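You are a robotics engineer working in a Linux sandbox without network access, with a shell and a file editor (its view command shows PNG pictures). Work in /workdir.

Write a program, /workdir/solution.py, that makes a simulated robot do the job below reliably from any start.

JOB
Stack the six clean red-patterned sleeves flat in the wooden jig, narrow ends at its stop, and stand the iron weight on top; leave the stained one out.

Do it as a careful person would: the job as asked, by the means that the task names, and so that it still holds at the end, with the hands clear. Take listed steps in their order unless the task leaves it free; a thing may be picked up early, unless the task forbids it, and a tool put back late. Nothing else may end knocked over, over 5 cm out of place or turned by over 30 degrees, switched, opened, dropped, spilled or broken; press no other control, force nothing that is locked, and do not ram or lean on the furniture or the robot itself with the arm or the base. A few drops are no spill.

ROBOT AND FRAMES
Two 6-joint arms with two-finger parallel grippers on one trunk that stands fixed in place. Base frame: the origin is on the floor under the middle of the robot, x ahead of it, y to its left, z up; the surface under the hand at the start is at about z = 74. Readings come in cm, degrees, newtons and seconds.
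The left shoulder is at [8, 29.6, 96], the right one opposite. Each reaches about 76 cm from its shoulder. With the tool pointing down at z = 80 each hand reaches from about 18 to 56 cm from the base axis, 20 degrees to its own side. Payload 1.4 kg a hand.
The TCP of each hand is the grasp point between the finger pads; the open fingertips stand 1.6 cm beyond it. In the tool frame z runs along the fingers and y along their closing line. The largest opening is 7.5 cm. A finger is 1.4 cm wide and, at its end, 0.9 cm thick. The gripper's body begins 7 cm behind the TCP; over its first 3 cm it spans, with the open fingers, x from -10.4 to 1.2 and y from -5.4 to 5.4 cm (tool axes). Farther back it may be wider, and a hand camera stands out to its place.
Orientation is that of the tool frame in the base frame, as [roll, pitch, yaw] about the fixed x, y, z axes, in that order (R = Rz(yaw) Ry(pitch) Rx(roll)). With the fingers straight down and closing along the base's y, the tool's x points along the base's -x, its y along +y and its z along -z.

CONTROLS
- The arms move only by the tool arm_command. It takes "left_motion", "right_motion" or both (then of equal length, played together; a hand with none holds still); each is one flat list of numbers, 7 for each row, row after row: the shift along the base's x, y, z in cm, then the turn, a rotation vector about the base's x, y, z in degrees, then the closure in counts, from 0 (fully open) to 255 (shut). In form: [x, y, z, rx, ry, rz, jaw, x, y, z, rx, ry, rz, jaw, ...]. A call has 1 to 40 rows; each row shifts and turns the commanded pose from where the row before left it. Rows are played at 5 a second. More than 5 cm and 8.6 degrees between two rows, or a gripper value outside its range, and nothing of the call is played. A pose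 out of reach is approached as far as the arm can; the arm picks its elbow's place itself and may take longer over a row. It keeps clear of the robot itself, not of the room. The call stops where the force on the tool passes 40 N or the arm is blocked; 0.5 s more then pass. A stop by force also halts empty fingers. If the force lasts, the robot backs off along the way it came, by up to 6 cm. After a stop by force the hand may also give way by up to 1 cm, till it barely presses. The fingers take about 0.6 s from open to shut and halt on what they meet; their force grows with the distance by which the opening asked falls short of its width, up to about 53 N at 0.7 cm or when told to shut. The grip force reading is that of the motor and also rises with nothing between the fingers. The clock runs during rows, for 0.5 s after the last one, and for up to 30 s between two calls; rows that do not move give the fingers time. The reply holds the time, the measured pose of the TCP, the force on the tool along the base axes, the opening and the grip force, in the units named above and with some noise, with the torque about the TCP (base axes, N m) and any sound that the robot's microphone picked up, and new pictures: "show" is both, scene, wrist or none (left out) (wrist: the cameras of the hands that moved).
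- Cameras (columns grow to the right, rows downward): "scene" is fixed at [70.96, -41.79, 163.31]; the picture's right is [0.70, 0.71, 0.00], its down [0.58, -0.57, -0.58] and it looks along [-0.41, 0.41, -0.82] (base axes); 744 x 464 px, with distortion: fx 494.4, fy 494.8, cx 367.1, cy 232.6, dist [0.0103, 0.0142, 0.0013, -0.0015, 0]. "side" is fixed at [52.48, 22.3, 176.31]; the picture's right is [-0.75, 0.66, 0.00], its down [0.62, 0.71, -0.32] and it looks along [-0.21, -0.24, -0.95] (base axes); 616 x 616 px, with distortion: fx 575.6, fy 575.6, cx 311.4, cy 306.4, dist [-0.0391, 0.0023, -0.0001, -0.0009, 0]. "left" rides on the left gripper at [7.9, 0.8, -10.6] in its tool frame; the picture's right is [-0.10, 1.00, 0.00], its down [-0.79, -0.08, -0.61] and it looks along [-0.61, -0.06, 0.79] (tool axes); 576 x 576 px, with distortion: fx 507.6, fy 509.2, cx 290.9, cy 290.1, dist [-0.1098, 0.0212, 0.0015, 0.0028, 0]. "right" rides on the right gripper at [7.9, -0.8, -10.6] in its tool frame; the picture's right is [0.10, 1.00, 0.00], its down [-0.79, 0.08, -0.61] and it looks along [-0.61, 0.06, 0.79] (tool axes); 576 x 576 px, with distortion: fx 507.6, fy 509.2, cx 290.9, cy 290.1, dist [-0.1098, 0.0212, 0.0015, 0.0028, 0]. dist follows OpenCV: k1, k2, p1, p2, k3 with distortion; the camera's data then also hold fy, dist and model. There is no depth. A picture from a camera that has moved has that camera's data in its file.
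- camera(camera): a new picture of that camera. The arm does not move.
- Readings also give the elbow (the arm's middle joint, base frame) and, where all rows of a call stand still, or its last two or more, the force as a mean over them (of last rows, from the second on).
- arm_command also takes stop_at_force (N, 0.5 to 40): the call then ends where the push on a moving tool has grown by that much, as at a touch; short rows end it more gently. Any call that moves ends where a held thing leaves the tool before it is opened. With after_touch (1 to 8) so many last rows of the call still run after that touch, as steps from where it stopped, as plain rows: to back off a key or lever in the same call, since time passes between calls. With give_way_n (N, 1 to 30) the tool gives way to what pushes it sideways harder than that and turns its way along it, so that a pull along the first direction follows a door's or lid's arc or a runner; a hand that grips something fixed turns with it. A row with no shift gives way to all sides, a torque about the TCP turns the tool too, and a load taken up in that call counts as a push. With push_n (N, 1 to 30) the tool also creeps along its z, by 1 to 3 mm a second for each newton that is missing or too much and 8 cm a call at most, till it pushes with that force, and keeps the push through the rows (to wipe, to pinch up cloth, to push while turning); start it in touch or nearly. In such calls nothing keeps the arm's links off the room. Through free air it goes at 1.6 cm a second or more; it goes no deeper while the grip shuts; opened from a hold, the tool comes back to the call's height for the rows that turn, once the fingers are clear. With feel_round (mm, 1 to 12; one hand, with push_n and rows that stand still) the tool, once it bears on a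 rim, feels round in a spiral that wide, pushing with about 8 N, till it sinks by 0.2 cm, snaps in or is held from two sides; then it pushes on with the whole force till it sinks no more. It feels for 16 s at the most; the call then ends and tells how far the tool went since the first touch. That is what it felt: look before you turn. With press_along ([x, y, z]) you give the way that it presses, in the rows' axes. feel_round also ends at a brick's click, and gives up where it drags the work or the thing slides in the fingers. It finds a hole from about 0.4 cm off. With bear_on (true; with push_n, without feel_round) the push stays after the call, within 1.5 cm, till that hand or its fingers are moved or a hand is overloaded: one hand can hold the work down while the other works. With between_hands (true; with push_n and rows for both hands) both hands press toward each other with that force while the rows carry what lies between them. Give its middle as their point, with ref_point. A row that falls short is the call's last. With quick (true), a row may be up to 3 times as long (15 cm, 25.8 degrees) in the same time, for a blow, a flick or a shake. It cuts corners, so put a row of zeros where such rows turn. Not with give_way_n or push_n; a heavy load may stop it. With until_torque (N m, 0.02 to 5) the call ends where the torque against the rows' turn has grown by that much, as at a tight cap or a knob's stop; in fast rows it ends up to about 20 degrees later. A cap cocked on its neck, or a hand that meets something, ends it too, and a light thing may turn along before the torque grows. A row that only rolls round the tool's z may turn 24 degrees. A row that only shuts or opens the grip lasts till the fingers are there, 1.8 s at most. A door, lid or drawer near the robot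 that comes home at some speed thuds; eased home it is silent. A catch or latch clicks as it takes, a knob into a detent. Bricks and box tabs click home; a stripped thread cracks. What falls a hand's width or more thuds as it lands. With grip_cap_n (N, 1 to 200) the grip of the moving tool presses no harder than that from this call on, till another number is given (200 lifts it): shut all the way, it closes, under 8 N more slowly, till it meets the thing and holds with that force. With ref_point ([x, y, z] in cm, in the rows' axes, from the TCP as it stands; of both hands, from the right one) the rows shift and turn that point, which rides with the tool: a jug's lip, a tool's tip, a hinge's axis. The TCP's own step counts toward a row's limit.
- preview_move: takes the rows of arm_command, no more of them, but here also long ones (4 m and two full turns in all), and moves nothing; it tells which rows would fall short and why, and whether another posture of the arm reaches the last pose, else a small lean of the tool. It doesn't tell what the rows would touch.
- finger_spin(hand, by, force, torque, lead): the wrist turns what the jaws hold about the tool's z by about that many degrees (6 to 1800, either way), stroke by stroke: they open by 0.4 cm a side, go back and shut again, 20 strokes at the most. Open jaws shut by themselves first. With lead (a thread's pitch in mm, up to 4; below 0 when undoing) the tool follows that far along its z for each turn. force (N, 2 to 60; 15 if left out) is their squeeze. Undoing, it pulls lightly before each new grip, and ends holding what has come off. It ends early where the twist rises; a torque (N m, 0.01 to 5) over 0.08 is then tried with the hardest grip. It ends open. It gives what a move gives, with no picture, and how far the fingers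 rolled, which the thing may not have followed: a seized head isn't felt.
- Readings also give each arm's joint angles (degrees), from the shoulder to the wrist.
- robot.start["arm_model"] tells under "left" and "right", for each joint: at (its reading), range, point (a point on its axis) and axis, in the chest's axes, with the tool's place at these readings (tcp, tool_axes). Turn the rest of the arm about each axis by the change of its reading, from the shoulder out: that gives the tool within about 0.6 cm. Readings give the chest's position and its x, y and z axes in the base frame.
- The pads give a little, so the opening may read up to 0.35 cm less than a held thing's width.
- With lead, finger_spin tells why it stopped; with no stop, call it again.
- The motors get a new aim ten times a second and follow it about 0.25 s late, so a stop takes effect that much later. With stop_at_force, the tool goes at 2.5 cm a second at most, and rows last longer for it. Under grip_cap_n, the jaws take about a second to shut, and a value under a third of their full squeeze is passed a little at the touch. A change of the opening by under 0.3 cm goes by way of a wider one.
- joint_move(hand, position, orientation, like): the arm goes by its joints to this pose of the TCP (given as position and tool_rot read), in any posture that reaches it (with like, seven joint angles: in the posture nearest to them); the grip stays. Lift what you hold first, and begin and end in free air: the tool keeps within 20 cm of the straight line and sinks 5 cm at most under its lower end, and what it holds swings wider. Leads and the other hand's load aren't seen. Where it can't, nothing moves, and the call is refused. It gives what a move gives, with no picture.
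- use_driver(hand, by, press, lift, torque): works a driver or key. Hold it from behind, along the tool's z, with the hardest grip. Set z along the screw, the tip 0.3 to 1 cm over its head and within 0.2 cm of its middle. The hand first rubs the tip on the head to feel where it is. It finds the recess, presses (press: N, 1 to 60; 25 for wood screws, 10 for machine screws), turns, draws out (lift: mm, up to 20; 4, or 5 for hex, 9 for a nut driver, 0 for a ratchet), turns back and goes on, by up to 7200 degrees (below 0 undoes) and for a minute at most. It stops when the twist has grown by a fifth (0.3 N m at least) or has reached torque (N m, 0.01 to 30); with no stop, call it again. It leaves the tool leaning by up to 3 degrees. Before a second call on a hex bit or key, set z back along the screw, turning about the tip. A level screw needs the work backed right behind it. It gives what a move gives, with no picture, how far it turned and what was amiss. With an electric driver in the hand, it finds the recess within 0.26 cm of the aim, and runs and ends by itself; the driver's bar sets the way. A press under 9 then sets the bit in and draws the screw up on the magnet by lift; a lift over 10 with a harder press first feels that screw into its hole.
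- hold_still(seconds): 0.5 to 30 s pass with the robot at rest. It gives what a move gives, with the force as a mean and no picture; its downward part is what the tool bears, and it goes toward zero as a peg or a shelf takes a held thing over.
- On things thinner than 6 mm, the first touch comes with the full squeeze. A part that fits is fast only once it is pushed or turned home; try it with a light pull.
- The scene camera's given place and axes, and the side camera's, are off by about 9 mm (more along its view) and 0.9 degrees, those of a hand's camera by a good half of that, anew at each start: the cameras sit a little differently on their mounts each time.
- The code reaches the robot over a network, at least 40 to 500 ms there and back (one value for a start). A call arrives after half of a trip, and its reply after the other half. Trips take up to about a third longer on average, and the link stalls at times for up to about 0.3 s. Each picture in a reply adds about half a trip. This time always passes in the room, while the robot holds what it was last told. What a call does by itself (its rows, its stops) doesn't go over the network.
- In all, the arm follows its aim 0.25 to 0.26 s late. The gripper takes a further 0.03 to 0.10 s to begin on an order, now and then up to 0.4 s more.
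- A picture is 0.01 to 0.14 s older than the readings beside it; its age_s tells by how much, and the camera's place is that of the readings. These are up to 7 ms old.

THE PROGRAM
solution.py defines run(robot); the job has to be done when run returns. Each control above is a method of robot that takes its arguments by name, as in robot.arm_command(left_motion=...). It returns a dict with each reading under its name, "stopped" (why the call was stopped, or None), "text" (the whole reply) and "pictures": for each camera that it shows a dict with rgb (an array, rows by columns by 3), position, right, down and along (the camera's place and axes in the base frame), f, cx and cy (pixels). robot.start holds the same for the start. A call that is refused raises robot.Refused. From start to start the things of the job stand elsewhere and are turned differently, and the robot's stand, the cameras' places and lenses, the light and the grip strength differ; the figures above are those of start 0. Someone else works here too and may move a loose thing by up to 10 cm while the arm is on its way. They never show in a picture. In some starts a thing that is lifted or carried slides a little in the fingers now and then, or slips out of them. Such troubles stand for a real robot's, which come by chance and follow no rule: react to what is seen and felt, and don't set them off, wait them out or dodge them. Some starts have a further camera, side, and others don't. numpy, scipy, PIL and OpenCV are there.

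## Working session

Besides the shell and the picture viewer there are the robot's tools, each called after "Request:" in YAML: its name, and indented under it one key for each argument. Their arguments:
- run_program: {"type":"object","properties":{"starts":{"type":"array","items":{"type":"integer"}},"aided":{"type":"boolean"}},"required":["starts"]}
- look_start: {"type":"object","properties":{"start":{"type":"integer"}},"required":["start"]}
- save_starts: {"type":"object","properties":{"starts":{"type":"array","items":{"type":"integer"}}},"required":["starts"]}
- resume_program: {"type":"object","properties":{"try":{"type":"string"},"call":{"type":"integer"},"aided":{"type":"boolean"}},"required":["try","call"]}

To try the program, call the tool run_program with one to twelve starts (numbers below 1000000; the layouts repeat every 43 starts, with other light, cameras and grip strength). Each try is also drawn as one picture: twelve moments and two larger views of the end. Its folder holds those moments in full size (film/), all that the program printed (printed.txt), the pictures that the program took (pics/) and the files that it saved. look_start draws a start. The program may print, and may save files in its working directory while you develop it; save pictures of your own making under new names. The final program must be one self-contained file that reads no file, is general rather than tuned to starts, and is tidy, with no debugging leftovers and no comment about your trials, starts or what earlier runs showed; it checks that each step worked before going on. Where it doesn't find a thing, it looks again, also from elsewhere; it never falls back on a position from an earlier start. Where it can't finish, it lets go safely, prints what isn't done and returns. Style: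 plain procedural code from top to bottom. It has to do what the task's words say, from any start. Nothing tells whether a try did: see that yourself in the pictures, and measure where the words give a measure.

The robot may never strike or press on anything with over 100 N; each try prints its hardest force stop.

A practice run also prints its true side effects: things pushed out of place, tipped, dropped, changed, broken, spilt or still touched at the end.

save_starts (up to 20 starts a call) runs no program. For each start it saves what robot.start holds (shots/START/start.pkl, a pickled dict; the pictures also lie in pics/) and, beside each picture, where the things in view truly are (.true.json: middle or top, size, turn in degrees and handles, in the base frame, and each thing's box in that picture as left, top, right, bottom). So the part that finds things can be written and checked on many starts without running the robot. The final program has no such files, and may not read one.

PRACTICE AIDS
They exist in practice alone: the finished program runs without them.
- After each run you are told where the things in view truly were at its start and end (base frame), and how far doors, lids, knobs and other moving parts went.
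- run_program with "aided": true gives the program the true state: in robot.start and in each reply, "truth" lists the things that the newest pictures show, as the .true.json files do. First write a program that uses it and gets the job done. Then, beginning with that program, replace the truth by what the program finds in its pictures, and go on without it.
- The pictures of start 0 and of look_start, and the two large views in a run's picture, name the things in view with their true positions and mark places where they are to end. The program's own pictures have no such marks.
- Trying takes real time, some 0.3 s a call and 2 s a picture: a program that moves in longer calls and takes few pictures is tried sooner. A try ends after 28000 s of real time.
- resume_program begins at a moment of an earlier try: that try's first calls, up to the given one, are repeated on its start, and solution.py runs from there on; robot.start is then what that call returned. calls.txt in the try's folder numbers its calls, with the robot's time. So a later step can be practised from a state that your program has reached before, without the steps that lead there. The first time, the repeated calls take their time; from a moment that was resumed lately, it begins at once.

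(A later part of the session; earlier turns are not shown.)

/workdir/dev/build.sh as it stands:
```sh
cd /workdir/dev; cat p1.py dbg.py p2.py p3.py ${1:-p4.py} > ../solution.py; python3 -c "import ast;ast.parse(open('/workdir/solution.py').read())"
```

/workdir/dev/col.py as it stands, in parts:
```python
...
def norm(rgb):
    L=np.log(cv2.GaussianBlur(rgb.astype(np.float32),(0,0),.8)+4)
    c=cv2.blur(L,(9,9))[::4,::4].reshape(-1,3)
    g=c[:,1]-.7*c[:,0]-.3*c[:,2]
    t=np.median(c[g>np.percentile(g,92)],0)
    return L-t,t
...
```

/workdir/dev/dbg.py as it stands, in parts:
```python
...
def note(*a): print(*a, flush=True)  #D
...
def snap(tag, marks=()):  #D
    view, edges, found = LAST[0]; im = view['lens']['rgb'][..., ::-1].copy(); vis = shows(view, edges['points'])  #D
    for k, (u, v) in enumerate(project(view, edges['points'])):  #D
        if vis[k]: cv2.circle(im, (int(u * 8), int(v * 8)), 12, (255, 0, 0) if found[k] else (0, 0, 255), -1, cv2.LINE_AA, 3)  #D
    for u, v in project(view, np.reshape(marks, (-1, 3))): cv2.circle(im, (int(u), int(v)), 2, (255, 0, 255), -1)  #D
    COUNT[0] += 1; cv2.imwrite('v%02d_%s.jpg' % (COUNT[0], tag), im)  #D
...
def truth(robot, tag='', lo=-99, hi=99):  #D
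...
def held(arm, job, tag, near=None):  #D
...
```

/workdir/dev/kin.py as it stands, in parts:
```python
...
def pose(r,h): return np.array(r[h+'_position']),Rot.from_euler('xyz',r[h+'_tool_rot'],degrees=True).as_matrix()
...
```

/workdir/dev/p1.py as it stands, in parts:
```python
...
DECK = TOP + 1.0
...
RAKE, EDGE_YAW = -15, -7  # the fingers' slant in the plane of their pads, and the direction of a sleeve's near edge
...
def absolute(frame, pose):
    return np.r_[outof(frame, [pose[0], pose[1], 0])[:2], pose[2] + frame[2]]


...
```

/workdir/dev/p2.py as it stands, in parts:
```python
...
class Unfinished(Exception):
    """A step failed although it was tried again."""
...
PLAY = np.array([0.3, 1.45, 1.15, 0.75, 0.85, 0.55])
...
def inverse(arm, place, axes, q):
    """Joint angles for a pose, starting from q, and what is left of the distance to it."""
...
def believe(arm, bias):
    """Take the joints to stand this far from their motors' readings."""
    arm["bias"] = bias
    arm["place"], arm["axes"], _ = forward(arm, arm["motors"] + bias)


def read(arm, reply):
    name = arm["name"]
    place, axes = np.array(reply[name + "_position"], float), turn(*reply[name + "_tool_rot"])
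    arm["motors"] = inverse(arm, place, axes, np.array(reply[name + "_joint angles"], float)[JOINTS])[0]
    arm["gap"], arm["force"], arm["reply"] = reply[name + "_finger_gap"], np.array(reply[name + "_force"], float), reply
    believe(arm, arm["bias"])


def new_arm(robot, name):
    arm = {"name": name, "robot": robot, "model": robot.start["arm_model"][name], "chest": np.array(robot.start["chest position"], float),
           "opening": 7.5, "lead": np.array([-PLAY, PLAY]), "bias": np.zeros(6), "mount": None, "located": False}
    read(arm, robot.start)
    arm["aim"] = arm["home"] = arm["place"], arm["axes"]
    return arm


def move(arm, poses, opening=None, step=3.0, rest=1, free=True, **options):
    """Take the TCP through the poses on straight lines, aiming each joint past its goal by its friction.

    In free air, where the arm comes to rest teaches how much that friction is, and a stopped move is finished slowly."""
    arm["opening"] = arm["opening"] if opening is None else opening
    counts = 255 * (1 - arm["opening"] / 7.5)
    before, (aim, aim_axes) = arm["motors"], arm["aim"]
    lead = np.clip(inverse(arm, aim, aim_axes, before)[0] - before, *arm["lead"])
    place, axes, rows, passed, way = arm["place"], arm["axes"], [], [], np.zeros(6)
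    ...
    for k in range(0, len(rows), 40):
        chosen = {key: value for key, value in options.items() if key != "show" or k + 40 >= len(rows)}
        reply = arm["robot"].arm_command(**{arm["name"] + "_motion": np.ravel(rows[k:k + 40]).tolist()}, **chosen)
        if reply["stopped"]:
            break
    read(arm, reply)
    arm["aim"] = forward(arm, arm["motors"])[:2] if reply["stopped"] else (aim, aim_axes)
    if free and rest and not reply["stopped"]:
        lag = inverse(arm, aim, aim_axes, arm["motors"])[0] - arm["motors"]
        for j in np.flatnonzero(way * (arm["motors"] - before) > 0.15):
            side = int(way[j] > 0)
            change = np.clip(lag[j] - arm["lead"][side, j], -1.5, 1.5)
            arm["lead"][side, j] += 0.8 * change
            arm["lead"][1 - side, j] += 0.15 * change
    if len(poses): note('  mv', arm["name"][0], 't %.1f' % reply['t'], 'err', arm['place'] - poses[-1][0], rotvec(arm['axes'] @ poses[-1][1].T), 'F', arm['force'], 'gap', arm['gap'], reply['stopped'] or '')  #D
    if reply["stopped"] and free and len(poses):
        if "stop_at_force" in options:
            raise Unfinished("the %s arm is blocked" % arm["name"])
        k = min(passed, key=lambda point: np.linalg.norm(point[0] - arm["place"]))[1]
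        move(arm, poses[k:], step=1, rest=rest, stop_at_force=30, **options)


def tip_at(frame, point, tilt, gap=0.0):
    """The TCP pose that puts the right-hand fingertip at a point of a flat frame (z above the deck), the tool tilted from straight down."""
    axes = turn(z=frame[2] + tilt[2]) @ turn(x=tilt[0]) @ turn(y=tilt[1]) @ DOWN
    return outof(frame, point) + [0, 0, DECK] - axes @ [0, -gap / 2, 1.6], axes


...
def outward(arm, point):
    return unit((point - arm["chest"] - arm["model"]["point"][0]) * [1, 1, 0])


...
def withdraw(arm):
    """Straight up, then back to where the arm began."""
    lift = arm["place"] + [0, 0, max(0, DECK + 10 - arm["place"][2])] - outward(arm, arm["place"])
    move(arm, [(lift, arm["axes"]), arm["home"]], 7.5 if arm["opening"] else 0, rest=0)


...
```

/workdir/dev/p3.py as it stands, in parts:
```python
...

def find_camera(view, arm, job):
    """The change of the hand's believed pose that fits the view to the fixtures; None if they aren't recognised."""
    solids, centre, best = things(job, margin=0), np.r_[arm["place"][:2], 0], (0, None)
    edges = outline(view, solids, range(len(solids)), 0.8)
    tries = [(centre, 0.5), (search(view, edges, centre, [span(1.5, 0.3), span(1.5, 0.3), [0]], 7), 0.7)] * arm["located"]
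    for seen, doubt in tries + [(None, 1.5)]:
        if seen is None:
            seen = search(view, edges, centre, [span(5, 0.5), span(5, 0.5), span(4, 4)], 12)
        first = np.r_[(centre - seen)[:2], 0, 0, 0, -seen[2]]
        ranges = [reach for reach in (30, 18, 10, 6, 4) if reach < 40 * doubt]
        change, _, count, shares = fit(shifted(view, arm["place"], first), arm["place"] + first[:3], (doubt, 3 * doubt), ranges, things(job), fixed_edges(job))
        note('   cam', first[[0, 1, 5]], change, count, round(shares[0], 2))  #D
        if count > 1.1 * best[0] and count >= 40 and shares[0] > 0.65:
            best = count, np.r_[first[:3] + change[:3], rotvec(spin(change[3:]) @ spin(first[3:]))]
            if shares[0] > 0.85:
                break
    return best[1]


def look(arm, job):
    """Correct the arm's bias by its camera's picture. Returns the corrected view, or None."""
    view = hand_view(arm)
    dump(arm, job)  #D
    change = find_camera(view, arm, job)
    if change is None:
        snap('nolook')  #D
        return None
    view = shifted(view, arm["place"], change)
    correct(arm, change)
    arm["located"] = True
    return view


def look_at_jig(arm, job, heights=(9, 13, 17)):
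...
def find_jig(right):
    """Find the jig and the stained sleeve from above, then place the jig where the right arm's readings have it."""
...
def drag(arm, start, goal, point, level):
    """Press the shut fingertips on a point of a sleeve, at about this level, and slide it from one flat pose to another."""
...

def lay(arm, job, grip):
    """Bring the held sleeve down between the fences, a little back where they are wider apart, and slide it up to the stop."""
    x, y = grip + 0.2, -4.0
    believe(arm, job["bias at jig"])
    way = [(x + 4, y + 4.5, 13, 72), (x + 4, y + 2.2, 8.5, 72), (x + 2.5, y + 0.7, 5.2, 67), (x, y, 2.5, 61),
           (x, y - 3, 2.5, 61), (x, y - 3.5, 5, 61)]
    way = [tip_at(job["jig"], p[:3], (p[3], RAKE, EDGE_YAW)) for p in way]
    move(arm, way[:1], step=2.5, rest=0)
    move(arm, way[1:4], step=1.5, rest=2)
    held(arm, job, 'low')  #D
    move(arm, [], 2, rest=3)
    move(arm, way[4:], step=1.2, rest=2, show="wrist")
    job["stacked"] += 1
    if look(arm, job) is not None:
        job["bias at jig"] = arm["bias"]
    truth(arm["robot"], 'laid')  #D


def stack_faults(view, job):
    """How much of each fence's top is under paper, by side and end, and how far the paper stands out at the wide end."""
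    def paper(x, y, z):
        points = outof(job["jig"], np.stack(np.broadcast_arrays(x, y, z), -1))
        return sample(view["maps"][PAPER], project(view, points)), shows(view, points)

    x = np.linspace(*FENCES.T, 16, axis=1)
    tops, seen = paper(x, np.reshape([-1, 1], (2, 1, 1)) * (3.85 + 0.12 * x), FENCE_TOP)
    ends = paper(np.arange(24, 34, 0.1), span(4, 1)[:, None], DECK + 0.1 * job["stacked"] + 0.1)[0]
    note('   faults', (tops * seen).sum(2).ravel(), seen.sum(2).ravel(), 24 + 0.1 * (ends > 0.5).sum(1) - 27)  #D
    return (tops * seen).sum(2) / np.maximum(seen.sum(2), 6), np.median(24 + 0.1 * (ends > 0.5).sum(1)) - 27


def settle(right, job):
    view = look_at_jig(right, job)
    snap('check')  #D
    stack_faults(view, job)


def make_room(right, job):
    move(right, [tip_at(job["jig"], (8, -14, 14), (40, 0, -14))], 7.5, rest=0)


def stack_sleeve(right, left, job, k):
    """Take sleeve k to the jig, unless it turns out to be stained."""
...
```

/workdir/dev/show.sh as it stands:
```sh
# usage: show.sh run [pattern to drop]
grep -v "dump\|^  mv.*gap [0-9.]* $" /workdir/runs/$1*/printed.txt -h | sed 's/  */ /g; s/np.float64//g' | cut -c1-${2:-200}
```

```bash
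cd /workdir && sh dev/show.sh 033 230 | grep -v "slid\|touch\| mv " | head -120
```

```text
 cam [ 1.5 3. -0. ] [-2.59 -0.36 -0.11 0.01 -4.08 0.37] 174 0.96
 cam [ 0. 0. -0.] [ 1.51 0.19 -0.8 0.92 1.82 1.89] 111 0.89
SLEEVE 0
 cam [ 0. 0. -0.] [-1.22 -0.74 0.11 0.13 -2. -2.5 ] 129 0.98
 sleeve 0 [-0.29 16.57 -1.03] [-0.02 -0.02 -0.01 0.14 -0.09 -0.01] 144 [0.96 0.99] blot 0.0
 TRUE [-0.1 16.5 -0.6] z0.1 [ 0.5 23.5 -0.2] z0.1 s[ 0.2 30.5 0.6] z0.1 [-0.1 37.5 -0.4] z0.1 [ 0.5 44.5 0.2] z0.1 [ 0.2 51.5 -0.4] z0.1 [-0.2 58.5 0.6] z0.1
 HELD before tip [8.1 7.7 9.2] NF [-0.1 19.3 0. ] NN [-0.1 13.7 0. ] WN [26.6 10.2 0. ] WF [26.8 22.2 0.1] C [13.6 16.4 0. ]
 shut 15.38 [15.45 -2.65 1.53] 0.15
 HELD low tip [15.2 -3.9 2.6] NF [-0.1 -3.1 1.3] NN [25. -7. 2.8] WN [25.9 4.3 0.2] WF [-0.1 2.4 0.2] C [12.8 -0.4 2. ]
 cam [ 0. 0. -0.] [-0.99 0.32 -0.35 0.69 -1.05 -1.42] 111 0.97
 TRUE laid [-0.1 -0.4 -0.2] z0.3 [ 0.4 23.6 -0.2] z0.1 [-0.1 37.5 -0.4] z0.1 [ 0.5 44.5 0.2] z0.1 [ 0.2 51.5 -0.4] z0.1 [-0.2 58.5 0.6] z0.1
 cam [ 0. 0. -0.] [-1.09 -0.98 0.47 -0.41 -0.47 0.38] 319 0.92
 faults [0. 0.84 0.01 0.6 ] [13 15 15 16] [-0.5 -0.5 -0.4 -0.4 -0.3 -0.4 -0.3 -0.2 -0.2]
SLEEVE 1
 cam [ 0. 0. -0.] [-0.44 0.68 0.08 -0.82 -0.41 -0.36] 134 1.02
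 sleeve 1 [ 0.26 23.73 -0.53] [-0. 0.03 -0. -0.14 -0.01 -0.03] 156 [1.01 0.99] blot 0.0
 HELD before tip [ 8.5 16.3 8.6] NF [ 0.4 26.4 0. ] NN [ 0.4 20.8 0. ] WN [27.2 17.5 0. ] WF [27.2 29.5 0.1] C [14. 23.5 0. ]
 shut 15.32 [15. -2.45 1.41] 0.14
 HELD low tip [14.9 -3.8 2. ] NF [-0.1 2. 0.2] NN [-0.1 -3.3 1.9] WN [26.4 -6.8 2.5] WF [26.6 4.9 0.3] C [13.4 -0.7 1.4]
 cam [ 0. 0. -0.] [-0.12 -0.15 0.35 -0.82 0.03 0.08] 139 1.0
 TRUE laid [-0. -0.5 0. ] z0.3 [-0.1 -0.4 -0. ] z0.3 [-0.1 37.5 -0.4] z0.1 [ 0.5 44.5 0.2] z0.1 [ 0.2 51.5 -0.4] z0.1 [-0.2 58.5 0.6] z0.1
 cam [ 0. 0. -0.] [-0.63 -0.64 0.26 0.03 -0.53 -0.01] 431 0.94
 faults [0. 0.34 0.09 0.33] [12 14 14 16] [-0.4 -0.4 -0.4 -0.4 -0.3 -0.3 -0.3 -0.2 -0.3]
SLEEVE 2
 cam [ 0. -0.5 -0. ] [-0.27 0.4 -0.15 -0.65 -0.12 0.43] 180 1.02
 sleeve 2 [-0.12 30.88 -1.09] [ 0.04 0.1 -0.1 -0.41 0.02 -0.16] 205 [1. 1.01] blot 8.125
 drag [ 0.25 -14.88 1.09] (0, -8, (-26.809060758698354))
 TRUE dragged s[ 0.6 17. 6.8] z0.1 [-0.1 37.5 -0.4] z0.1 [ 0.5 44.5 0.2] z0.1 [ 0.2 51.5 -0.4] z0.1 [-0.2 58.5 0.6] z0.1
 cam [ 0. 0. -0.] [-0.2 -0.64 -0.38 0.51 -0.89 -0.09] 210 0.85
 cam [ 0. -0.3 -0. ] [-0.2 -0.36 -0.39 0.54 -0.91 -0.08] 210 0.85
 cam [ 0. -0.5 -0. ] [-0.2 -0.18 -0.4 0.58 -0.93 -0.06] 211 0.85
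 sleeve 2 [ 0.48 17.07 6.85] [ 0.03 0.29 0.13 -0.52 0.3 -0.16] 315 [0.97 1. ] blot 8.5625
 drag [-0.03 -1.08 -6.85] (0, -8, (-42.180888469453244))
 TRUE dragged s[ 1.5 15.5 2.4] z0.1 [-0.1 37.5 -0.4] z0.1 [ 0.5 44.5 0.2] z0.1 [ 0.2 51.5 -0.4] z0.1 [-0.2 58.5 0.6] z0.1
 cam [ 0. 0. -0.] [-0.05 -0.23 -0.16 0.19 -0.12 -0.12] 234 0.94
 sleeve 2 [ 1.36 15.63 2.11] [ 0.03 0.24 0.09 -0.45 0.21 -0.1 ] 291 [0.97 1.01] blot 8.4375
SLEEVE 3
 cam [ 0. 0. -0.] [-0.08 -0.03 0.39 0.25 0.51 0.52] 146 1.01
 sleeve 3 [-0.31 36.97 -0.59] [ 0.06 -0.06 -0.11 -0.66 0.1 -0.21] 156 [1. 1.] blot 0.0
 drag [ 0.05 -6.47 0.59] (0, -8, (-12.109277344121699))
 TRUE dragged s[ 1.5 15.5 2.4] z0.1 [ 0.7 30.2 6.3] z0.1 [ 0.5 44.5 0.2] z0.1 [ 0.2 51.5 -0.4] z0.1 [-0.2 58.5 0.6] z0.1
 cam [ 0. 0. -0.] [ 0.07 -0.63 -0.03 0.28 -0.65 -0.1 ] 98 0.94
 sleeve 3 [ 0.49 29.41 6.36] [ 0.07 0.13 0.1 -0.15 0.47 -0.04] 150 [0.95 1.02] blot 0.0
 cam [ 0. 0. -0.] [-0.57 -0.05 -0.19 -0.72 -0.28 -0.37] 73 0.95
 sleeve 3 [ 0.47 29.7 5.79] [-0.01 0.01 0.02 -0.39 -0.02 -0.22] 106 [0.95 0.99] blot 0.0
 HELD before tip [ 8.7 21.2 8.2] NF [ 0.4 33. 0. ] NN [ 1. 27.4 0. ] WN [28. 27.2 0. ] WF [26.6 39.1 0. ] C [14.3 31.7 0. ]
 shut 14.58 [14.71 -2.31 2.01] 0.15
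 HELD low tip [14.3 -3.8 2.6] NF [ 0.1 -3.1 2.1] NN [26.8 -6.9 2.9] WN [27. 4.8 0.3] WF [0.3 2.2 0.3] C [13.9 -0.7 1.5]
 cam [ 0. 0. -0.] [-0.27 -0.05 0.1 0.14 0.05 0.04] 82 0.75
 cam [-0.3 0. -0. ] [ 0.01 -0.06 0.11 0.1 0.02 0. ] 81 0.74
 cam [-0.5 0. -0. ] [ 2.15 1.18 -2.15 8.69 9.2 10.49] 75 0.35
 TRUE laid [-0.1 -0.5 0. ] z0.3 [-0.1 -0.4 -0. ] z0.3 [ 0.1 -0.3 -1.6] z2.9 s[ 1.5 15.5 2.4] z0.1 [ 0.5 44.5 0.4] z0.1 [ 0.2 51.5 -0.4] z0.1 [-0.2 58.5 0.6] z0.1
 cam [ 0. 0. -0.] [-0.3 -0.52 0.26 -0.36 -0.43 0.03] 400 0.88
 faults [ 0. 13. 0.16 0.38] [12 13 14 16] [2.8 2.2 1.7 1.2 0.8 0.6 0.2 0.1 0.1]
SLEEVE 4
 cam [ 0. 0. -0.] [-0.47 -0.04 0.06 0.4 0.09 -0.06] 176 1.02
 sleeve 4 [ 0.32 43.61 0.35] [ 0.04 -0.05 -0.12 -0.4 -0.04 -0.18] 182 [1.02 1. ] blot 0.0
 drag [ -0.07 -13.11 -0.35] (0, -8, (-7.477295200974495))
 TRUE dragged s[ 1.5 15.5 2.4] z0.1 [ 1.8 31.5 -1.9] z0.1 [ 0.2 51.5 -0.6] z0.1 [-0.2 58.5 0.6] z0.1
 cam [ 0. 0. -0.] [ 0.35 0.07 -0.1 0.29 -0.69 0.29] 153 1.0
 sleeve 4 [ 1.62 31.1 -1.96] [0.05 0.04 0.11 0.09 0.38 0.07] 193 [0.99 1.02] blot 0.0
 cam [ 0. 0. -0.] [-0.61 -0.13 -0.14 -0.59 -0.32 -0.59] 190 0.99
 sleeve 4 [ 1.5 31.05 -2.53] [ 0.01 -0.09 -0.01 0.12 -0. 0.1 ] 228 [1.01 1. ] blot 0.0
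 HELD before tip [ 9.6 22.7 8.4] NF [ 1.7 28.7 0. ] NN [28.4 24.6 -0.1] WN [28.8 36.6 -0.1] WF [ 1.9 34.3 0. ] C [15.4 31.1 0. ]
 shut 14.12 [13.99 -2.47 2.04] 0.16
 HELD low tip [14. -3.8 2.5] NF [ 0.9 -2.5 1.9] NN [27.4 -7.5 2.8] WN [28.2 4.2 0.4] WF [1.3 2.8 0.2] C [14.8 -0.7 1.4]
 cam [ 0. 0. -0.] [ 0.04 0.04 -0.06 -0.01 0. -0.07] 87 0.81
 cam [ 0. 0. -0.] [ 0.04 0.04 -0.06 -0. 0. -0.07] 87 0.81
 cam [ 0. 0. -0.] [ 0.1 0.07 -0.13 0.19 0.15 0.07] 88 0.81
 TRUE laid [-0.1 -0.5 0. ] z0.3 [-0.1 -0.4 -0. ] z0.3 [ 0. 0. -2.7] z2.9 [ 1.1 0.3 -4.7] z3.2 s[ 1.6 16.8 -6. ] z0.1 [ 0.2 51.5 -0.6] z0.1 [-0.2 58.5 0.6] z0.1
 cam [ 0. 0. -0.] [-0.37 -0.55 0.35 -0.33 -0.48 0.15] 406 0.87
 faults [ 0. 14. 0.21 0.23] [13 14 13 16] [3.7 3.2 2.8 2.3 1.9 1.6 1.4 1.3 1.2]
SLEEVE 5
 cam [ 0. 0. -0.] [-0.65 0.38 0.11 0.33 -0.04 0.16] 184 1.06
 sleeve 5 [-0.03 51.43 -0.43] [ 0.04 0.09 -0.03 -0.23 0.13 -0.09] 205 [1.04 1.01] blot 0.0
 drag [ 0.14 -20.93 0.43] (0, -8, (-0.27923738478296667))
 TRUE dragged s[ 1.6 16.8 -6. ] z0.1 [ 0.7 30.6 0.2] z0.1 [-0.2 58.5 0.6] z0.1
 cam [ 0. 0. -0.] [ 0.15 -0.23 -0.16 -0.2 -0.4 -0.15] 159 1.0
 sleeve 5 [ 0.54 30.7 0.45] [0.1 0.07 0.15 0.01 0.68 0.01] 200 [0.99 1.01] blot 0.0
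 cam [ 0. 0. -0.] [-0.61 0.04 -0.17 -0.77 -0.26 -0.63] 309 0.99
 sleeve 5 [ 0.55 30.28 -0.22] [-0. -0. -0.03 -0.04 -0.1 -0.04] 354 [1. 1.] blot 0.0
 HELD before tip [ 8.4 22.4 8.3] NF [ 0.7 33.4 0. ] NN [ 0.8 27.8 0. ] WN [27.6 24.7 0. ] WF [27.4 36.7 0. ] C [14.4 30.7 0. ]
 shut 14.87 [14.7 -2.12 2.16] 0.15
 HELD low tip [14.4 -3.8 2.6] NF [0.4 2.3 0.3] NN [ 0.3 -3. 2.1] WN [27. -6.6 3.1] WF [27.2 5. 0.3] C [14. -0.5 1.5]
 cam [ 0. 0. -0.] [ 0.29 -0.3 0.69 -1.58 0.1 -0.19] 77 0.87
 TRUE laid [-0.1 -0.5 0. ] z0.3 [ 0.3 -0.4 -1.2] z3.0 [-0.1 -0.4 -0. ] z0.3 [ 0. 0.1 -3. ] z2.9 [ 0.8 0.4 -4.9] z3.2 s[ 1.6 16.8 -6. ] z0.1 [-0.2 58.5 0.6] z0.1
 cam [ 0. 0. -0.] [-0.14 -0.04 -0.43 1.22 -0.63 -0.55] 413 0.89
 faults [ 0. 10. 0.26 1.55] [11 10 14 16] [3.4 2.8 2.3 1.9 1.5 1.2 1. 0.9 0.8]
SLEEVE 6
 cam [ 0. 0. -0.] [-0.33 0.03 0.03 0.26 -0.25 0.02] 204 1.0
 sleeve 6 [-0.31 58.47 0.73] [ 0.06 0.12 -0.05 -0.52 0.17 -0.2 ] 241 [1. 1.01] blot 0.0
 drag [ -0.34 -27.97 -0.73] (0, -8, (-1.2304099926064158))
 TRUE dragged s[ 1.6 16.8 -6. ] z0.1 [ 1.1 29.1 5.6] z0.1
 cam [ 0. 0. -0.] [ 0.04 -1.25 -0.14 0.11 -0.74 0.07] 151 0.92
 sleeve 6 [ 0.93 28.26 5.63] [0.06 0.03 0.11 0.08 0.43 0.06] 194 [0.97 1.01] blot 0.0
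 cam [ 0. 0. -0.] [-0.54 0.17 -0.18 -0.76 0.12 -0.34] 432 1.01
 sleeve 6 [ 0.83 29.17 4.93] [-0.01 0.07 -0.04 -0.04 -0.12 -0.06] 468 [1.01 1.01] blot 0.0
 HELD before tip [ 9.1 20.7 8.2] NF [ 0.9 31.9 0. ] NN [ 1.4 26.3 0. ] WN [28.4 25.7 0. ] WF [27.2 37.7 0. ] C [14.8 30.4 0. ]
 shut 14.27 [14.77 -1.87 2.28] 0.17
 HELD low tip [14.5 -3.7 2.6] NF [ 0.1 -2.5 1.9] NN [26.8 -6.3 3. ] WN [27.2 5.4 0.3] WF [0.3 2.9 0.3] C [13.9 -0.2 1.3]
 cam [ 0. 0. -0.] [ 1.33 0.35 -1.04 4.08 3.6 4.21] 105 0.7
 cam [ 0. 0. -0.] [ 1.32 0.35 -1.03 4.08 3.62 4.21] 106 0.71
 cam [-4. 0.5 4. ] [ 0.9 0.15 -1.04 4.29 0.84 -2.82] 98 0.47
 TRUE laid [-0.1 -0.4 -0.2] z0.3 [-0.1 -0.3 -0.2] z0.3 [-0.1 -0.1 -2. ] z3.0 [ 0.1 0.3 -4.3] z3.0 [ 0.3 0.4 -2.3] z2.9 [ 0.7 0.7 -6. ] z3.2 s[ 1.6 16.8 -6. ] z0.1
 cam [ 0. 0. -0.] [ 0.42 -1.39 -1.33 1.39 -5.02 -1.3 ] 266 0.62
 cam [ 1.5 -1.5 -0. ] [-2.83 0.26 -0.74 -1.32 -6.17 -5.43] 326 0.84
 cam [ 3. -2. -0.] [-4.33 0.76 -0.74 -1.33 -6.18 -5.44] 326 0.85
 faults [ 0.92 16. 0.25 0.22] [16 16 13 16] [3.3 2.7 2.1 1.5 1. 0.8 0.6 0.4 0.3]
 cam [ 0. 0. -0.] [ 0.35 0.77 -0.26 0.6 -0.36 0.47] 231 0.91
 sleeve 2 [ 1.47 16.96 -6.02] [ 0.01 0.32 0.08 -0.65 0.09 -0.1 ] 266 [1. 1.01] blot 9.1875
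 drag [-1.68 13.44 6.02] (0, -8, (-18.392818927019622))
 TRUE dragged s[ 1.5 29.6 -0.4] z0.1
 cam [ 0. 0. -0.] [-0. -0.48 0.19 0.16 0.13 -0.2 ] 285 1.01
 sleeve 2 [ 1.34 29.45 -0.24] [ 0.03 0.12 0.04 -0.18 0.17 -0.1 ] 309 [1. 1.02] blot 7.4375
 scene weight [64.69 9.16 74. ] 0.7489779861067598
 plan left 42 [64.69 9.16 77.7 ] [-19.54 -45.84]
 knob [-0.7 0. 0. ] 0.89 [ 0.59 -0.39 -0.69]
 knob [ 0.7 -0.7 0. ] 0.74 [-0.49 -0.23 0.38]
 scene weight [57.69 2.16 74. ] 0.7335411400900362
 plan left 30 [57.69 2.16 77.7 ] [-28.3 -45.84]
```

```bash
cd /workdir && cp dev/p2.py dev/p2_033.py && cp dev/p3.py dev/p3_033.py && cp dev/p4.py dev/p4_033.py && python3 - <<'EOF'
import re
p='dev/p2.py'; s=open(p).read()
old=s[s.index('        lag = inverse(arm, aim, aim_axes, arm["motors"])[0] - arm["motors"]\n        for j in'):s.index("    if len(poses): note('  mv'")]
s=s.replace(old,'        learn(arm, way, way * (arm["motors"] - before) > 0.15)\n')
s=s.replace('''def move(arm, poses,''','''def learn(arm, way, moved):
    """Note how far each joint has stayed behind its aim: a small surprise is friction, a large one a load, which acts both ways."""
    lag = inverse(arm, *arm["aim"], arm["motors"])[0] - arm["motors"]
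    change = lag - np.where(way > 0, arm["lead"][1], arm["lead"][0])
    driven = moved | (way * change > 0)
    change = np.where(driven, change, lag - np.clip(lag, *arm["lead"]))
    friction = np.clip(change, -0.3 - 0.5 * PLAY, 0.3 + 0.5 * PLAY)
    arm["lead"] = arm["lead"] + change - friction + friction * driven * np.where([way < 0, way > 0], 0.8, 0.15)


def move(arm, poses,''')
s=s.replace('''def tip_at(frame''','''def arrive(arm, pose, within, **options):
    """Move to a pose, and again while the arm comes to rest too far from it."""
    for _ in range(4):
        move(arm, [pose], **options)
        if np.linalg.norm(arm["place"] - pose[0]) < within:
            break


def tip_at(frame''')
s=s.replace('''    lift = arm["place"] + [0, 0, max(0, DECK + 10 - arm["place"][2])] - outward(arm, arm["place"])
    move(arm, [(lift, arm["axes"]), arm["home"]], 7.5 if arm["opening"] else 0, rest=0)''','''    if np.linalg.norm(arm["place"] - arm["home"][0]) > 4:
        lift = arm["place"] + [0, 0, max(0, DECK + 10 - arm["place"][2])] - outward(arm, arm["place"])
        move(arm, [(lift, arm["axes"]), arm["home"]], rest=0)''')
open(p,'w').write(s)

p='dev/p3.py'; s=open(p).read()
s=s.replace('def find_camera(view, arm, job):','def find_camera(view, arm, job, share):')
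s=s.replace('count >= 40 and shares[0] > 0.65:','count >= 40 and shares[0] > share:')
s=s.replace('def look(arm, job):','def look(arm, job, share=0.65):').replace('change = find_camera(view, arm, job)','change = find_camera(view, arm, job, share)')
old=s[s.index('def lay(arm, job, grip):'):s.index('def stack_faults')]
s=s.replace(old,'''def lay(arm, job, grip):
    """Bring the held sleeve down between the fences, a little back where they are wider apart, and slide it up to the stop."""
    believe(arm, job["bias at jig"])
    way = [(4, 0.5, 13, 72), (4, -1.8, 8.5, 72), (2.5, -3.3, 5.2, 67), (1.0, -3.3, 3.2, 63), (-0.2, -3.2, 2.5, 61),
           (-0.2, -6.8, 2.5, 61), (-0.2, -7.5, 5, 61)]
    way = [tip_at(job["jig"], (grip + x + OFF[0], y + OFF[1], z), (tilt, RAKE, EDGE_YAW + 1.7 + OFF[2])) for x, y, z, tilt in way]
    move(arm, way[:1], step=2.5, rest=0)
    move(arm, way[1:4], step=1.5)
    move(arm, way[4:5], step=0.8)
    held(arm, job, 'low')  #D
    move(arm, [], 2, rest=3)
    move(arm, way[5:], step=1.2, rest=2, show="wrist")
    job["stacked"] += 1
    if look(arm, job, 0.9) is not None:
        job["bias at jig"] = arm["bias"]
    truth(arm["robot"], 'laid', -99, 9)  #D


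''')
s=s.replace("np.median(24 + 0.1 * (ends > 0.5).sum(1)) - 27\n","np.median(24 + 0.1 * (ends > 0.5).sum(1)) - 26.75\n")
old=s[s.index('def settle(right, job):'):s.index('def make_room')]
s=s.replace(old,'''def tuck(arm, job, side, x, beyond):
    """Through the gap between the fences, push a sleeve's edge inward until it is this far beyond its place."""
    edge = 2.8 + 0.12 * x + 1.0 - beyond
    way = [tip_at(job["jig"], (x, side * y, z), (0, -8, 0)) for y, z in ((9, 6), (9, 1.5), (edge + 1.5, 1), (edge, 1), (edge + 1.5, 1.5), (edge + 2, 6))]
    move(arm, way[:2], 0)
    move(arm, way[2:3], step=1)
    move(arm, way[3:4], step=0.6)
    held(arm, job, 'tucked')  #D
    move(arm, way[4:], step=2, rest=0)


def settle(right, job):
    """Check that the top sleeve lies flat between the fences and at the stop, and nudge it until it does."""
    jig, tucks = job["jig"], 0
    for _ in range(7):
        covered, gap = stack_faults(look_at_jig(right, job), job)
        snap('check')  #D
        if covered.max() > 0.3:
            side, end = np.unravel_index(covered.argmax(), covered.shape)
            tuck(right, job, (-1, 1)[side], (12.3, 15.3)[end], 0.3 + 0.3 * tucks)
            tucks += 1
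        elif gap > 0.45:
            drag(right, absolute(jig, (gap, 0, 0)), absolute(jig, (-0.5, 0, 0)), (14, 0, 0), 0.12 * job["stacked"])
        else:
            return
        truth(right["robot"], 'nudged', -99, 9)  #D
    raise Unfinished("a sleeve does not lie flat at the stop")


''')
open(p,'w').write(s)
open('dev/dbg.py','w').write('OFF = [0, 0, 0]  #D\n'+open('dev/dbg.py').read()) if False else None
d=open('dev/dbg.py').read()
open('dev/dbg.py','w').write('OFF = [0, 0, 0]  #D\n'+d)
EOF
cat > dev/t_tuck.py <<'EOF'

def run(robot):
    right, left = new_arm(robot, "right"), new_arm(robot, "left")
    job = find_jig(right)
    for k, off in ((0, (1.5, -1.2, -4)), (1, (0, 0, 0))):
        OFF[:] = off
        stack_sleeve(right, left, job, k)
    OFF[:] = (1.0, -1.0, 4)
    job["stained"] = None
    global blot
    blot = lambda *a: 0
    stack_sleeve(right, left, job, 2)
    truth(robot, 'end')
EOF
sh dev/build.sh t_tuck.py; wc -l dev/dbg.py
```

```text
45 dev/dbg.py
```

Request:
run_program:
  starts: [2]
  aided: true

```text
start 2: the program crashed; ended at 120 s after 67 calls; force stops 0; side effects: none; picture: runs/034_start2/film.png
truly, at the start (base frame, cm): red-patterned sleeve middle [33.4, 34.2, 75.0]; red-patterned sleeve middle [33.7, 26.9, 75.0]; red-patterned sleeve middle [34.0, 20.1, 75.0]; red-patterned sleeve middle [33.4, 12.9, 75.0]; red-patterned sleeve middle [34.0, -1.1, 75.0]; red-patterned sleeve middle [33.4, -8.2, 75.0]; round iron weight middle [64.8, -29.9, 76.3], turned -159.0 degrees; stained red-patterned sleeve middle [33.7, 6.1, 75.0]; red locking key middle [23.5, -42.0, 75.0], turned -83.0 degrees; red locking key middle [31.5, -42.0, 75.0], turned -98.0 degrees; steel printing frame middle [26.0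, -59.5, 74.9], turned -90.0 degrees; spit picture block middle [42.8, -46.5, 75.2], turned -2.0 degrees; letter r block middle [42.8, -53.0, 75.2], turned -96.0 degrees; letter a block middle [42.8, -40.0, 75.2], turned -87.0 degrees; letter o block middle [50.5, -45.6, 75.2], turned -85.0 degrees; letter a block middle [50.5, -51.1, 75.2], turned 88.0 degrees
truly, at the end (base frame, cm): red-patterned sleeve middle [33.4, 34.2, 75.0]; red-patterned sleeve middle [33.7, 26.9, 75.0]; red-patterned sleeve middle [34.0, 20.1, 75.0]; red-patterned sleeve middle [33.4, 12.9, 75.0]; red-patterned sleeve middle [34.0, -1.0, 75.0]; red-patterned sleeve middle [34.2, -25.1, 75.2]; round iron weight middle [64.8, -29.9, 76.3], turned -159.0 degrees; red locking key middle [31.5, -42.0, 75.0], turned -98.0 degrees; letter a block middle [42.8, -40.0, 75.2], turned -87.0 degrees; red locking key middle [23.5, -42.0, 75.0], turned -83.0 degrees; stained red-patterned sleeve middle [33.7, 6.1, 75.0]; letter m block middle [50.5, -40.0, 75.2], turned -94.0 degrees; spit picture block middle [42.8, -46.5, 75.2], turned -2.0 degrees; letter o block middle [50.5, -45.6, 75.2], turned -85.0 degrees; letter r block middle [42.8, -53.0, 75.2], turned -96.0 degrees; letter a block middle [50.5, -51.1, 75.2], turned 88.0 degrees
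gap 0.0 
   touch [-0.42 -0.06 -0.64] -0.8895374843759576
  mv r t 95.8 err [-0.31 -0.13  0.74] [-0.15  1.09  0.15] F [-7.2 -0.5 11. ] gap 0.0 
   touch [-0.34 -0.13 -0.65] -1.3895374843759576
  mv r t 97.0 err [ 0.69 -0.01  0.7 ] [ 0.27 -1.43  0.12] F [ 3.9 -0.3  5.6] gap 0.0 
  mv r t 98.2 err [1.05 0.09 0.02] [ 0.43 -2.25 -0.14] F [-1.  -1.8 -2.4] gap 0.0 
     TRUE nudged [ 0.7 -0.6  0. ] z0.3
  mv r t 101.2 err [ 0.07  0.13 -0.22] [0.08 0.18 0.2 ] F [-3.7  4.2  0.5] gap 7.49 
   dump 10
   cam [ 0.  0. -0.] [-0.03  0.    0.05 -0.11  0.11 -0.03] 281 0.9
   faults [0.17 0.09 0.   0.16] [12 10 12 16] [0.4 0.4 0.4 0.4 0.4 0.4 0.5 0.5 0.5]
   drag [-1.15 -0.    0.  ] (0, -8, np.float64(-1.0))
  mv r t 104.5 err [-0.11  0.04 -0.1 ] [0.13 0.62 0.1 ] F [ 1.5 -0.5  3.1] gap 0.0 
  mv r t 106.1 err [-0.28 -0.17  0.35] [-0.17  0.63 -0.24] F [-0.7 -0.2  8.5] gap 0.0 
   touch [-0.3  -0.17 -0.54] -0.8895374843759576
  mv r t 107.4 err [ 0.8  -0.04  0.68] [ 0.25 -1.79 -0.06] F [ 3.4 -1.6  5.3] gap 0.0 
  mv r t 108.8 err [ 0.45  0.05 -0.15] [ 0.18 -1.   -0.28] F [-0.5 -1.3 -2.9] gap 0.0 
     TRUE nudged [ 0.7 -0.6  0. ] z0.3
  mv r t 111.7 err [-0.04 -0.03  0.08] [-0.14 -0.1  -0.43] F [-3.6  4.7 -0.1] gap 7.47 
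   dump 11
   cam [ 0.  0. -0.] [ 0.03 -0.01 -0.02  0.08 -0.    0.03] 289 0.9
   faults [0.13 0.08 0.01 0.14] [12 12 12 16] [0.3 0.3 0.4 0.4 0.4 0.3 0.5 0.5 0.5]
   drag [-1.15 -0.    0.  ] (0, -8, np.float64(-1.0))
  mv r t 115.2 err [-0.33 -0.13 -0.29] [-0.14  0.42 -0.07] F [ 0.7 -0.4  2.4] gap 0.0 
  mv r t 116.8 err [-0.52 -0.16  0.33] [-0.23  0.92 -0.08] F [-1.  -2.2  8.7] gap 0.0 
   touch [-0.55 -0.15 -0.57] -0.8895374843759576
  mv r t 118.2 err [ 0.56 -0.09  0.65] [ 0.   -1.29  0.05] F [ 5.  -2.   5.4] gap 0.0 
  mv r t 119.4 err [0.76 0.18 0.24] [ 0.86 -2.02 -0.01] F [-0.5 -1.1 -1.3] gap 0.0 
     TRUE nudged [ 0.7 -0.6  0. ] z0.3
Traceback (most recent call last):
  File "solution.py", line 812, in run
    stack_sleeve(right, left, job, k)
    ~~~~~~~~~~~~^^^^^^^^^^^^^^^^^^^^^
  File "solution.py", line 788, in stack_sleeve
    settle(right, job)
    ~~~~~~^^^^^^^^^^^^
  File "solution.py", line 768, in settle
    raise Unfinished("a sleeve does not lie flat at the stop")
<run_path>.Unfinished: a sleeve does not lie flat at the stop
```

```bash
cd /workdir && head -75 runs/034_start2/printed.txt | grep -v dump | sed 's/  */ /g' | cut -c1-190 | tail -52
```

```text
 slid [ 0.12 -0.43 0.38]
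 mv r t 21.1 err [-0.26 -0.25 -0.17] [-0.3 0.34 -0.26] F [-4.4 -4.6 5.9] gap 3.35 
 slid [-0.28 0.14 0.03]
 mv r t 22.8 err [-0.21 -1.12 -0.17] [-1.81 1.05 -0.79] F [ -7.3 -10.5 11.4] gap 3.4 
 slid [-0.29 0.31 0.01]
 mv r t 25.2 err [-0.24 -0.57 -0.58] [-0.79 1.51 -0.8 ] F [ 1.8 -1.4 2.8] gap 3.33 
 shut 15.21 [15.49 -2.47 1.25] 0.13
 mv r t 29.0 err [0.72 0.26 0.31] [ 0.34 -1.97 -0.09] F [-1.3 2. -3.7] gap 0.13 
 mv r t 31.1 err [ 0.85 -0.44 -0.32] [-1.63 -0.82 -1.12] F [-3.1 3.5 1.1] gap 0.13 
 mv r t 34.0 err [0.21 0.11 0.35] [ 0.58 -0.02 -0.35] F [ 2.3 -1.6 -2. ] gap 0.13 
 mv r t 35.6 err [-0.13 0.06 -0.1 ] [ 0.45 0.13 -0.29] F [ 2.9 -1.8 -3.3] gap 0.13 
 HELD low tip [16.4 -4.3 2.4] NF [0.6 1.7 0.6] NN [ 0.8 -3.6 2.4] WN [27.6 -6.1 2.2] WF [27.3 5.7 0.2] C [14.4 -0.6 1.2]
 mv r t 40.8 err [ 0.21 -0.22 0.1 ] [-0.66 -0.55 0.34] F [-0.2 1.3 -2.3] gap 2.05 
 cam [ 0. 0. -0.] [ 0.46 0.21 -0.36 0.93 0.4 0.37] 83 0.9
 TRUE laid [ 0.7 -0.6 0. ] z0.3
 mv r t 44.1 err [ 0.3 -0.14 0.17] [-0.43 -0.73 0.02] F [ 1.9 -4.5 -1.4] gap 7.51 
 cam [ 0. 0. -0.] [-0.66 -0.52 -0.19 0.62 0.1 0.19] 301 0.95
 faults [0. 0.08 0.01 0.15] [12 12 13 16] [0.3 0.4 0.4 0.4 0.4 0.4 0.5 0.5 0.5]
 drag [-1.15 -0. 0. ] (0, -8, np.float64(-1.0))
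 mv r t 47.4 err [-0.49 -0.02 -0.24] [-0.13 0.7 0.12] F [ 1.2 -0.1 2.2] gap 0.03 
 mv r t 49.0 err [-0.59 -0.14 0.24] [-0.2 1.2 -0.3] F [-0.7 0.4 7.6] gap 0.03 
 touch [-0.63 -0.14 -0.66] -0.8895374843759576
 mv r t 50.2 err [-0.64 -0.01 0.72] [-0.11 1.2 0.12] F [-2.3 -0.4 12.6] gap 0.03 
 touch [-0.67 -0. -0.68] -1.3895374843759576
 mv r t 51.4 err [ 0.44 -0. 0.71] [ 0.11 -1.01 -0.14] F [ 4.6 -0.5 5.4] gap 0.03 
 mv r t 52.6 err [ 0.54 0.2 -0.05] [ 0.87 -1.85 -0.12] F [-1.2 -0.1 -2.8] gap 0.03 
 TRUE nudged [ 0.7 -0.6 0. ] z0.3
 mv r t 55.5 err [-0.1 0.08 -0.12] [ 0.41 0.3 -0.23] F [-2.6 4. 0.5] gap 7.48 
 cam [ 0. 0. -0.] [-0.02 0.03 0.02 -0.33 0.17 0.14] 281 0.9
 faults [0.15 0.16 0.04 0.17] [12 10 13 16] [0.4 0.4 0.5 0.4 0.5 0.4 0.5 0.5 0.5]
 drag [-1.25 0. 0. ] (0, -8, np.float64(-1.0))
 mv r t 58.7 err [-0.29 -0.07 -0.19] [-0.19 0.7 -0.08] F [ 1.6 -0.3 2.7] gap 0.0 
 mv r t 60.3 err [-0.32 -0.07 0.35] [-0.19 0.7 -0.18] F [-1.1 -0.4 8.7] gap 0.0 
 touch [-0.34 -0.07 -0.54] -0.8895374843759576
 mv r t 61.6 err [ 0.85 -0.03 0.69] [ 0.02 -1.71 -0.14] F [ 3.8 -1. 5.1] gap 0.0 
 mv r t 63.0 err [ 0.41 0.28 -0.13] [ 0.55 -0.94 -0.07] F [-0.5 -1.9 -3.3] gap 0.0 
 TRUE nudged [ 0.7 -0.6 0. ] z0.3
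 mv r t 65.8 err [-0.07 -0.03 0.05] [-0.12 0.11 -0.19] F [-3.1 4.5 0.3] gap 7.49 
 cam [ 0. 0. -0.] [ 0. 0.01 -0.03 0.12 -0.04 0.1 ] 288 0.91
 faults [0.15 0.09 0.04 0.15] [12 11 12 16] [0.4 0.4 0.4 0.4 0.5 0.4 0.5 0.5 0.5]
 drag [-1.15 -0. 0. ] (0, -8, np.float64(-1.0))
 mv r t 69.2 err [-0.11 0.07 -0.12] [-0.24 0.42 -0.22] F [ 0.7 -1.6 2.5] gap 0.01 
 mv r t 70.9 err [-0.18 0.01 0.3 ] [ 0.16 0.52 -0.07] F [-1.1 -0.2 7.5] gap 0.01 
 touch [-0.19 0.02 -0.59] -0.8895374843759576
 mv r t 72.1 err [-0.15 -0.04 0.78] [-0.04 0.43 0.1 ] F [-1.2 0. 10.2] gap 0.01 
 touch [-0.17 -0.04 -0.61] -1.3895374843759576
 mv r t 73.4 err [0.92 0.11 0.68] [ 0.38 -1.69 0.28] F [ 4.1 -0.7 4.5] gap 0.01 
 mv r t 74.8 err [ 0.6 0.05 -0.1 ] [ 0.3 -1.19 0.16] F [-0.1 -1.1 -2.3] gap 0.01 
 TRUE nudged [ 0.7 -0.6 0. ] z0.3
 mv r t 77.9 err [ 0.39 -0.05 0.02] [-0.38 -0.97 -0.1 ] F [-1.8 3.3 0.2] gap 7.5 
 cam [ 0. 0. -0.] [ 0.01 -0.02 0.02 0.02 0.17 -0.06] 294 0.9
 faults [0.21 0.05 0.02 0.18] [13 13 11 16] [0.3 0.4 0.4 0.4 0.4 0.4 0.5 0.5 0.5]
```

```bash
cd /workdir && head -26 runs/034_start2/printed.txt | grep -v dump | sed 's/  */ /g' | cut -c1-190; grep -A14 "HELD before" runs/033_start13/printed.txt | sed 's/  */ /g' | cut -c1-110 | grep "touch\|slid" | paste - - - - - - | head -8
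```

```text
 mv r t 4.0 err [-0.19 -0.09 0.16] [-0.55 -0.18 -0.1 ] F [ 3.6 -4.2 0.1] gap 7.5 
 cam [-1.5 2.5 4. ] [ 0.46 0.88 -0.77 -2.19 -0.76 -0.92] 162 0.96
 mv r t 7.4 err [ 0.02 -0.14 -0.12] [ 0.02 0.13 -0.08] F [-3.1 5.6 1.7] gap 2.01 
 cam [ 0. 0. -0.] [ 0.34 0.45 0.21 -0.52 -0.31 0.14] 101 0.92
 mv r t 10.5 err [-0.16 0.04 -0.16] [ 0.3 0.07 -0. ] F [ 4.8 -2.6 -1.2] gap 7.53 
 cam [ 0. 0. -0.] [ 0.06 -0.55 -0.22 -0.29 0.91 0.18] 110 0.98
 sleeve 0 [-0.19 16.53 -0.98] [-0. 0. 0.02 -0.03 0.02 0. ] 124 [0.98 0.98] blot 0.0
 TRUE [-0.1 16.5 -0.6] z0.1 [ 0.5 23.5 -0.2] z0.1 s[ 0.2 30.5 0.6] z0.1 [-0.1 37.5 -0.4] z0.1 [ 0.5 44.5 0.2] z0.1 [ 0.2 51.5 -0.6] z0.1 [-0.1 58.5 0.6] z0.1
 HELD before tip [8.9 7.8 8.6] NF [-0.1 19.3 0. ] NN [-0.1 13.7 0. ] WN [26.6 10.2 0. ] WF [26.8 22.2 0.1] C [13.6 16.3 0. ]
 mv r t 15.2 err [-0.56 -0.2 -0.42] [-0.64 1.19 0.07] F [-0.9 -2.5 2.8] gap 3.34 
 mv r t 16.8 err [-0.56 -0.15 0.56] [ 0.35 1.43 -0.26] F [-2.8 -5. 15.5] gap 3.34 
 touch [-0.63 -0.13 -0.85] -1.4
 mv r t 18.3 err [ 0.07 0.15 -0.02] [-0.06 0.01 0.04] F [-0.6 1.5 -4.2] gap 3.34 
 slid [ 0.07 -1.06 0.43]
 mv r t 19.7 err [ 0.1 -0.02 0.08] [-0.05 -0.43 -0.05] F [-1.4 -2.6 2.9] gap 3.34 
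 slid [ 0.12 -0.43 0.38]
 mv r t 21.1 err [-0.26 -0.25 -0.17] [-0.3 0.34 -0.26] F [-4.4 -4.6 5.9] gap 3.35 
 slid [-0.28 0.14 0.03]
 mv r t 22.8 err [-0.21 -1.12 -0.17] [-1.81 1.05 -0.79] F [ -7.3 -10.5 11.4] gap 3.4 
 slid [-0.29 0.31 0.01]
 mv r t 25.2 err [-0.24 -0.57 -0.58] [-0.79 1.51 -0.8 ] F [ 1.8 -1.4 2.8] gap 3.33 
 shut 15.21 [15.49 -2.47 1.25] 0.13
 mv r t 29.0 err [0.72 0.26 0.31] [ 0.34 -1.97 -0.09] F [-1.3 2. -3.7] gap 0.13 
 touch [-0.17 -0.13 -0.3 ] -1.4	 slid [ 0.12 -1.04 0.49]	 slid [-0.22 -0.43 0.39]	 slid [0.06 0.4 0.26]	 slid [-0.09 1.55 0.14]	 touch [-0.1 -0.21 -0.4 ] -1.4
 slid [ 0.13 -1.12 0.13]	 slid [ 0.12 -0.3 0.62]	 slid [-0.17 0.27 0.17]	 slid [0.14 1.47 0.24]	 touch [-0.04 -0.13 -0.27] -1.4	 slid [ 0.24 -1.07 0.16]
 slid [ 0.18 -0.43 0.68]	 slid [-0. 0.31 0.24]	 slid [-0.05 1.52 0.2 ]	 touch [ 0.08 -0.12 -0.35] -1.4	 slid [ 0.31 -1.07 0.17]	 slid [ 0.24 -0.17 0.81]
 slid [-0.19 0.28 0.15]	 slid [0.04 1.57 0.27]	 touch [-0.03 -0.29 -0.37] -1.4	 slid [ 0.29 -1.32 0.21]	 slid [ 0.12 -0.2 0.57]	 slid [0.07 0.45 0.19]
 slid [0.01 1.5 0.21]	 touch [ 0.34 0.16 -0.25] -1.4	 slid [-0. -1.38 0.23]	 slid [-0.03 -0.56 0.73]	 slid [-0.02 0.31 0.08]	 slid [-0.04 1.52 0.22]
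```

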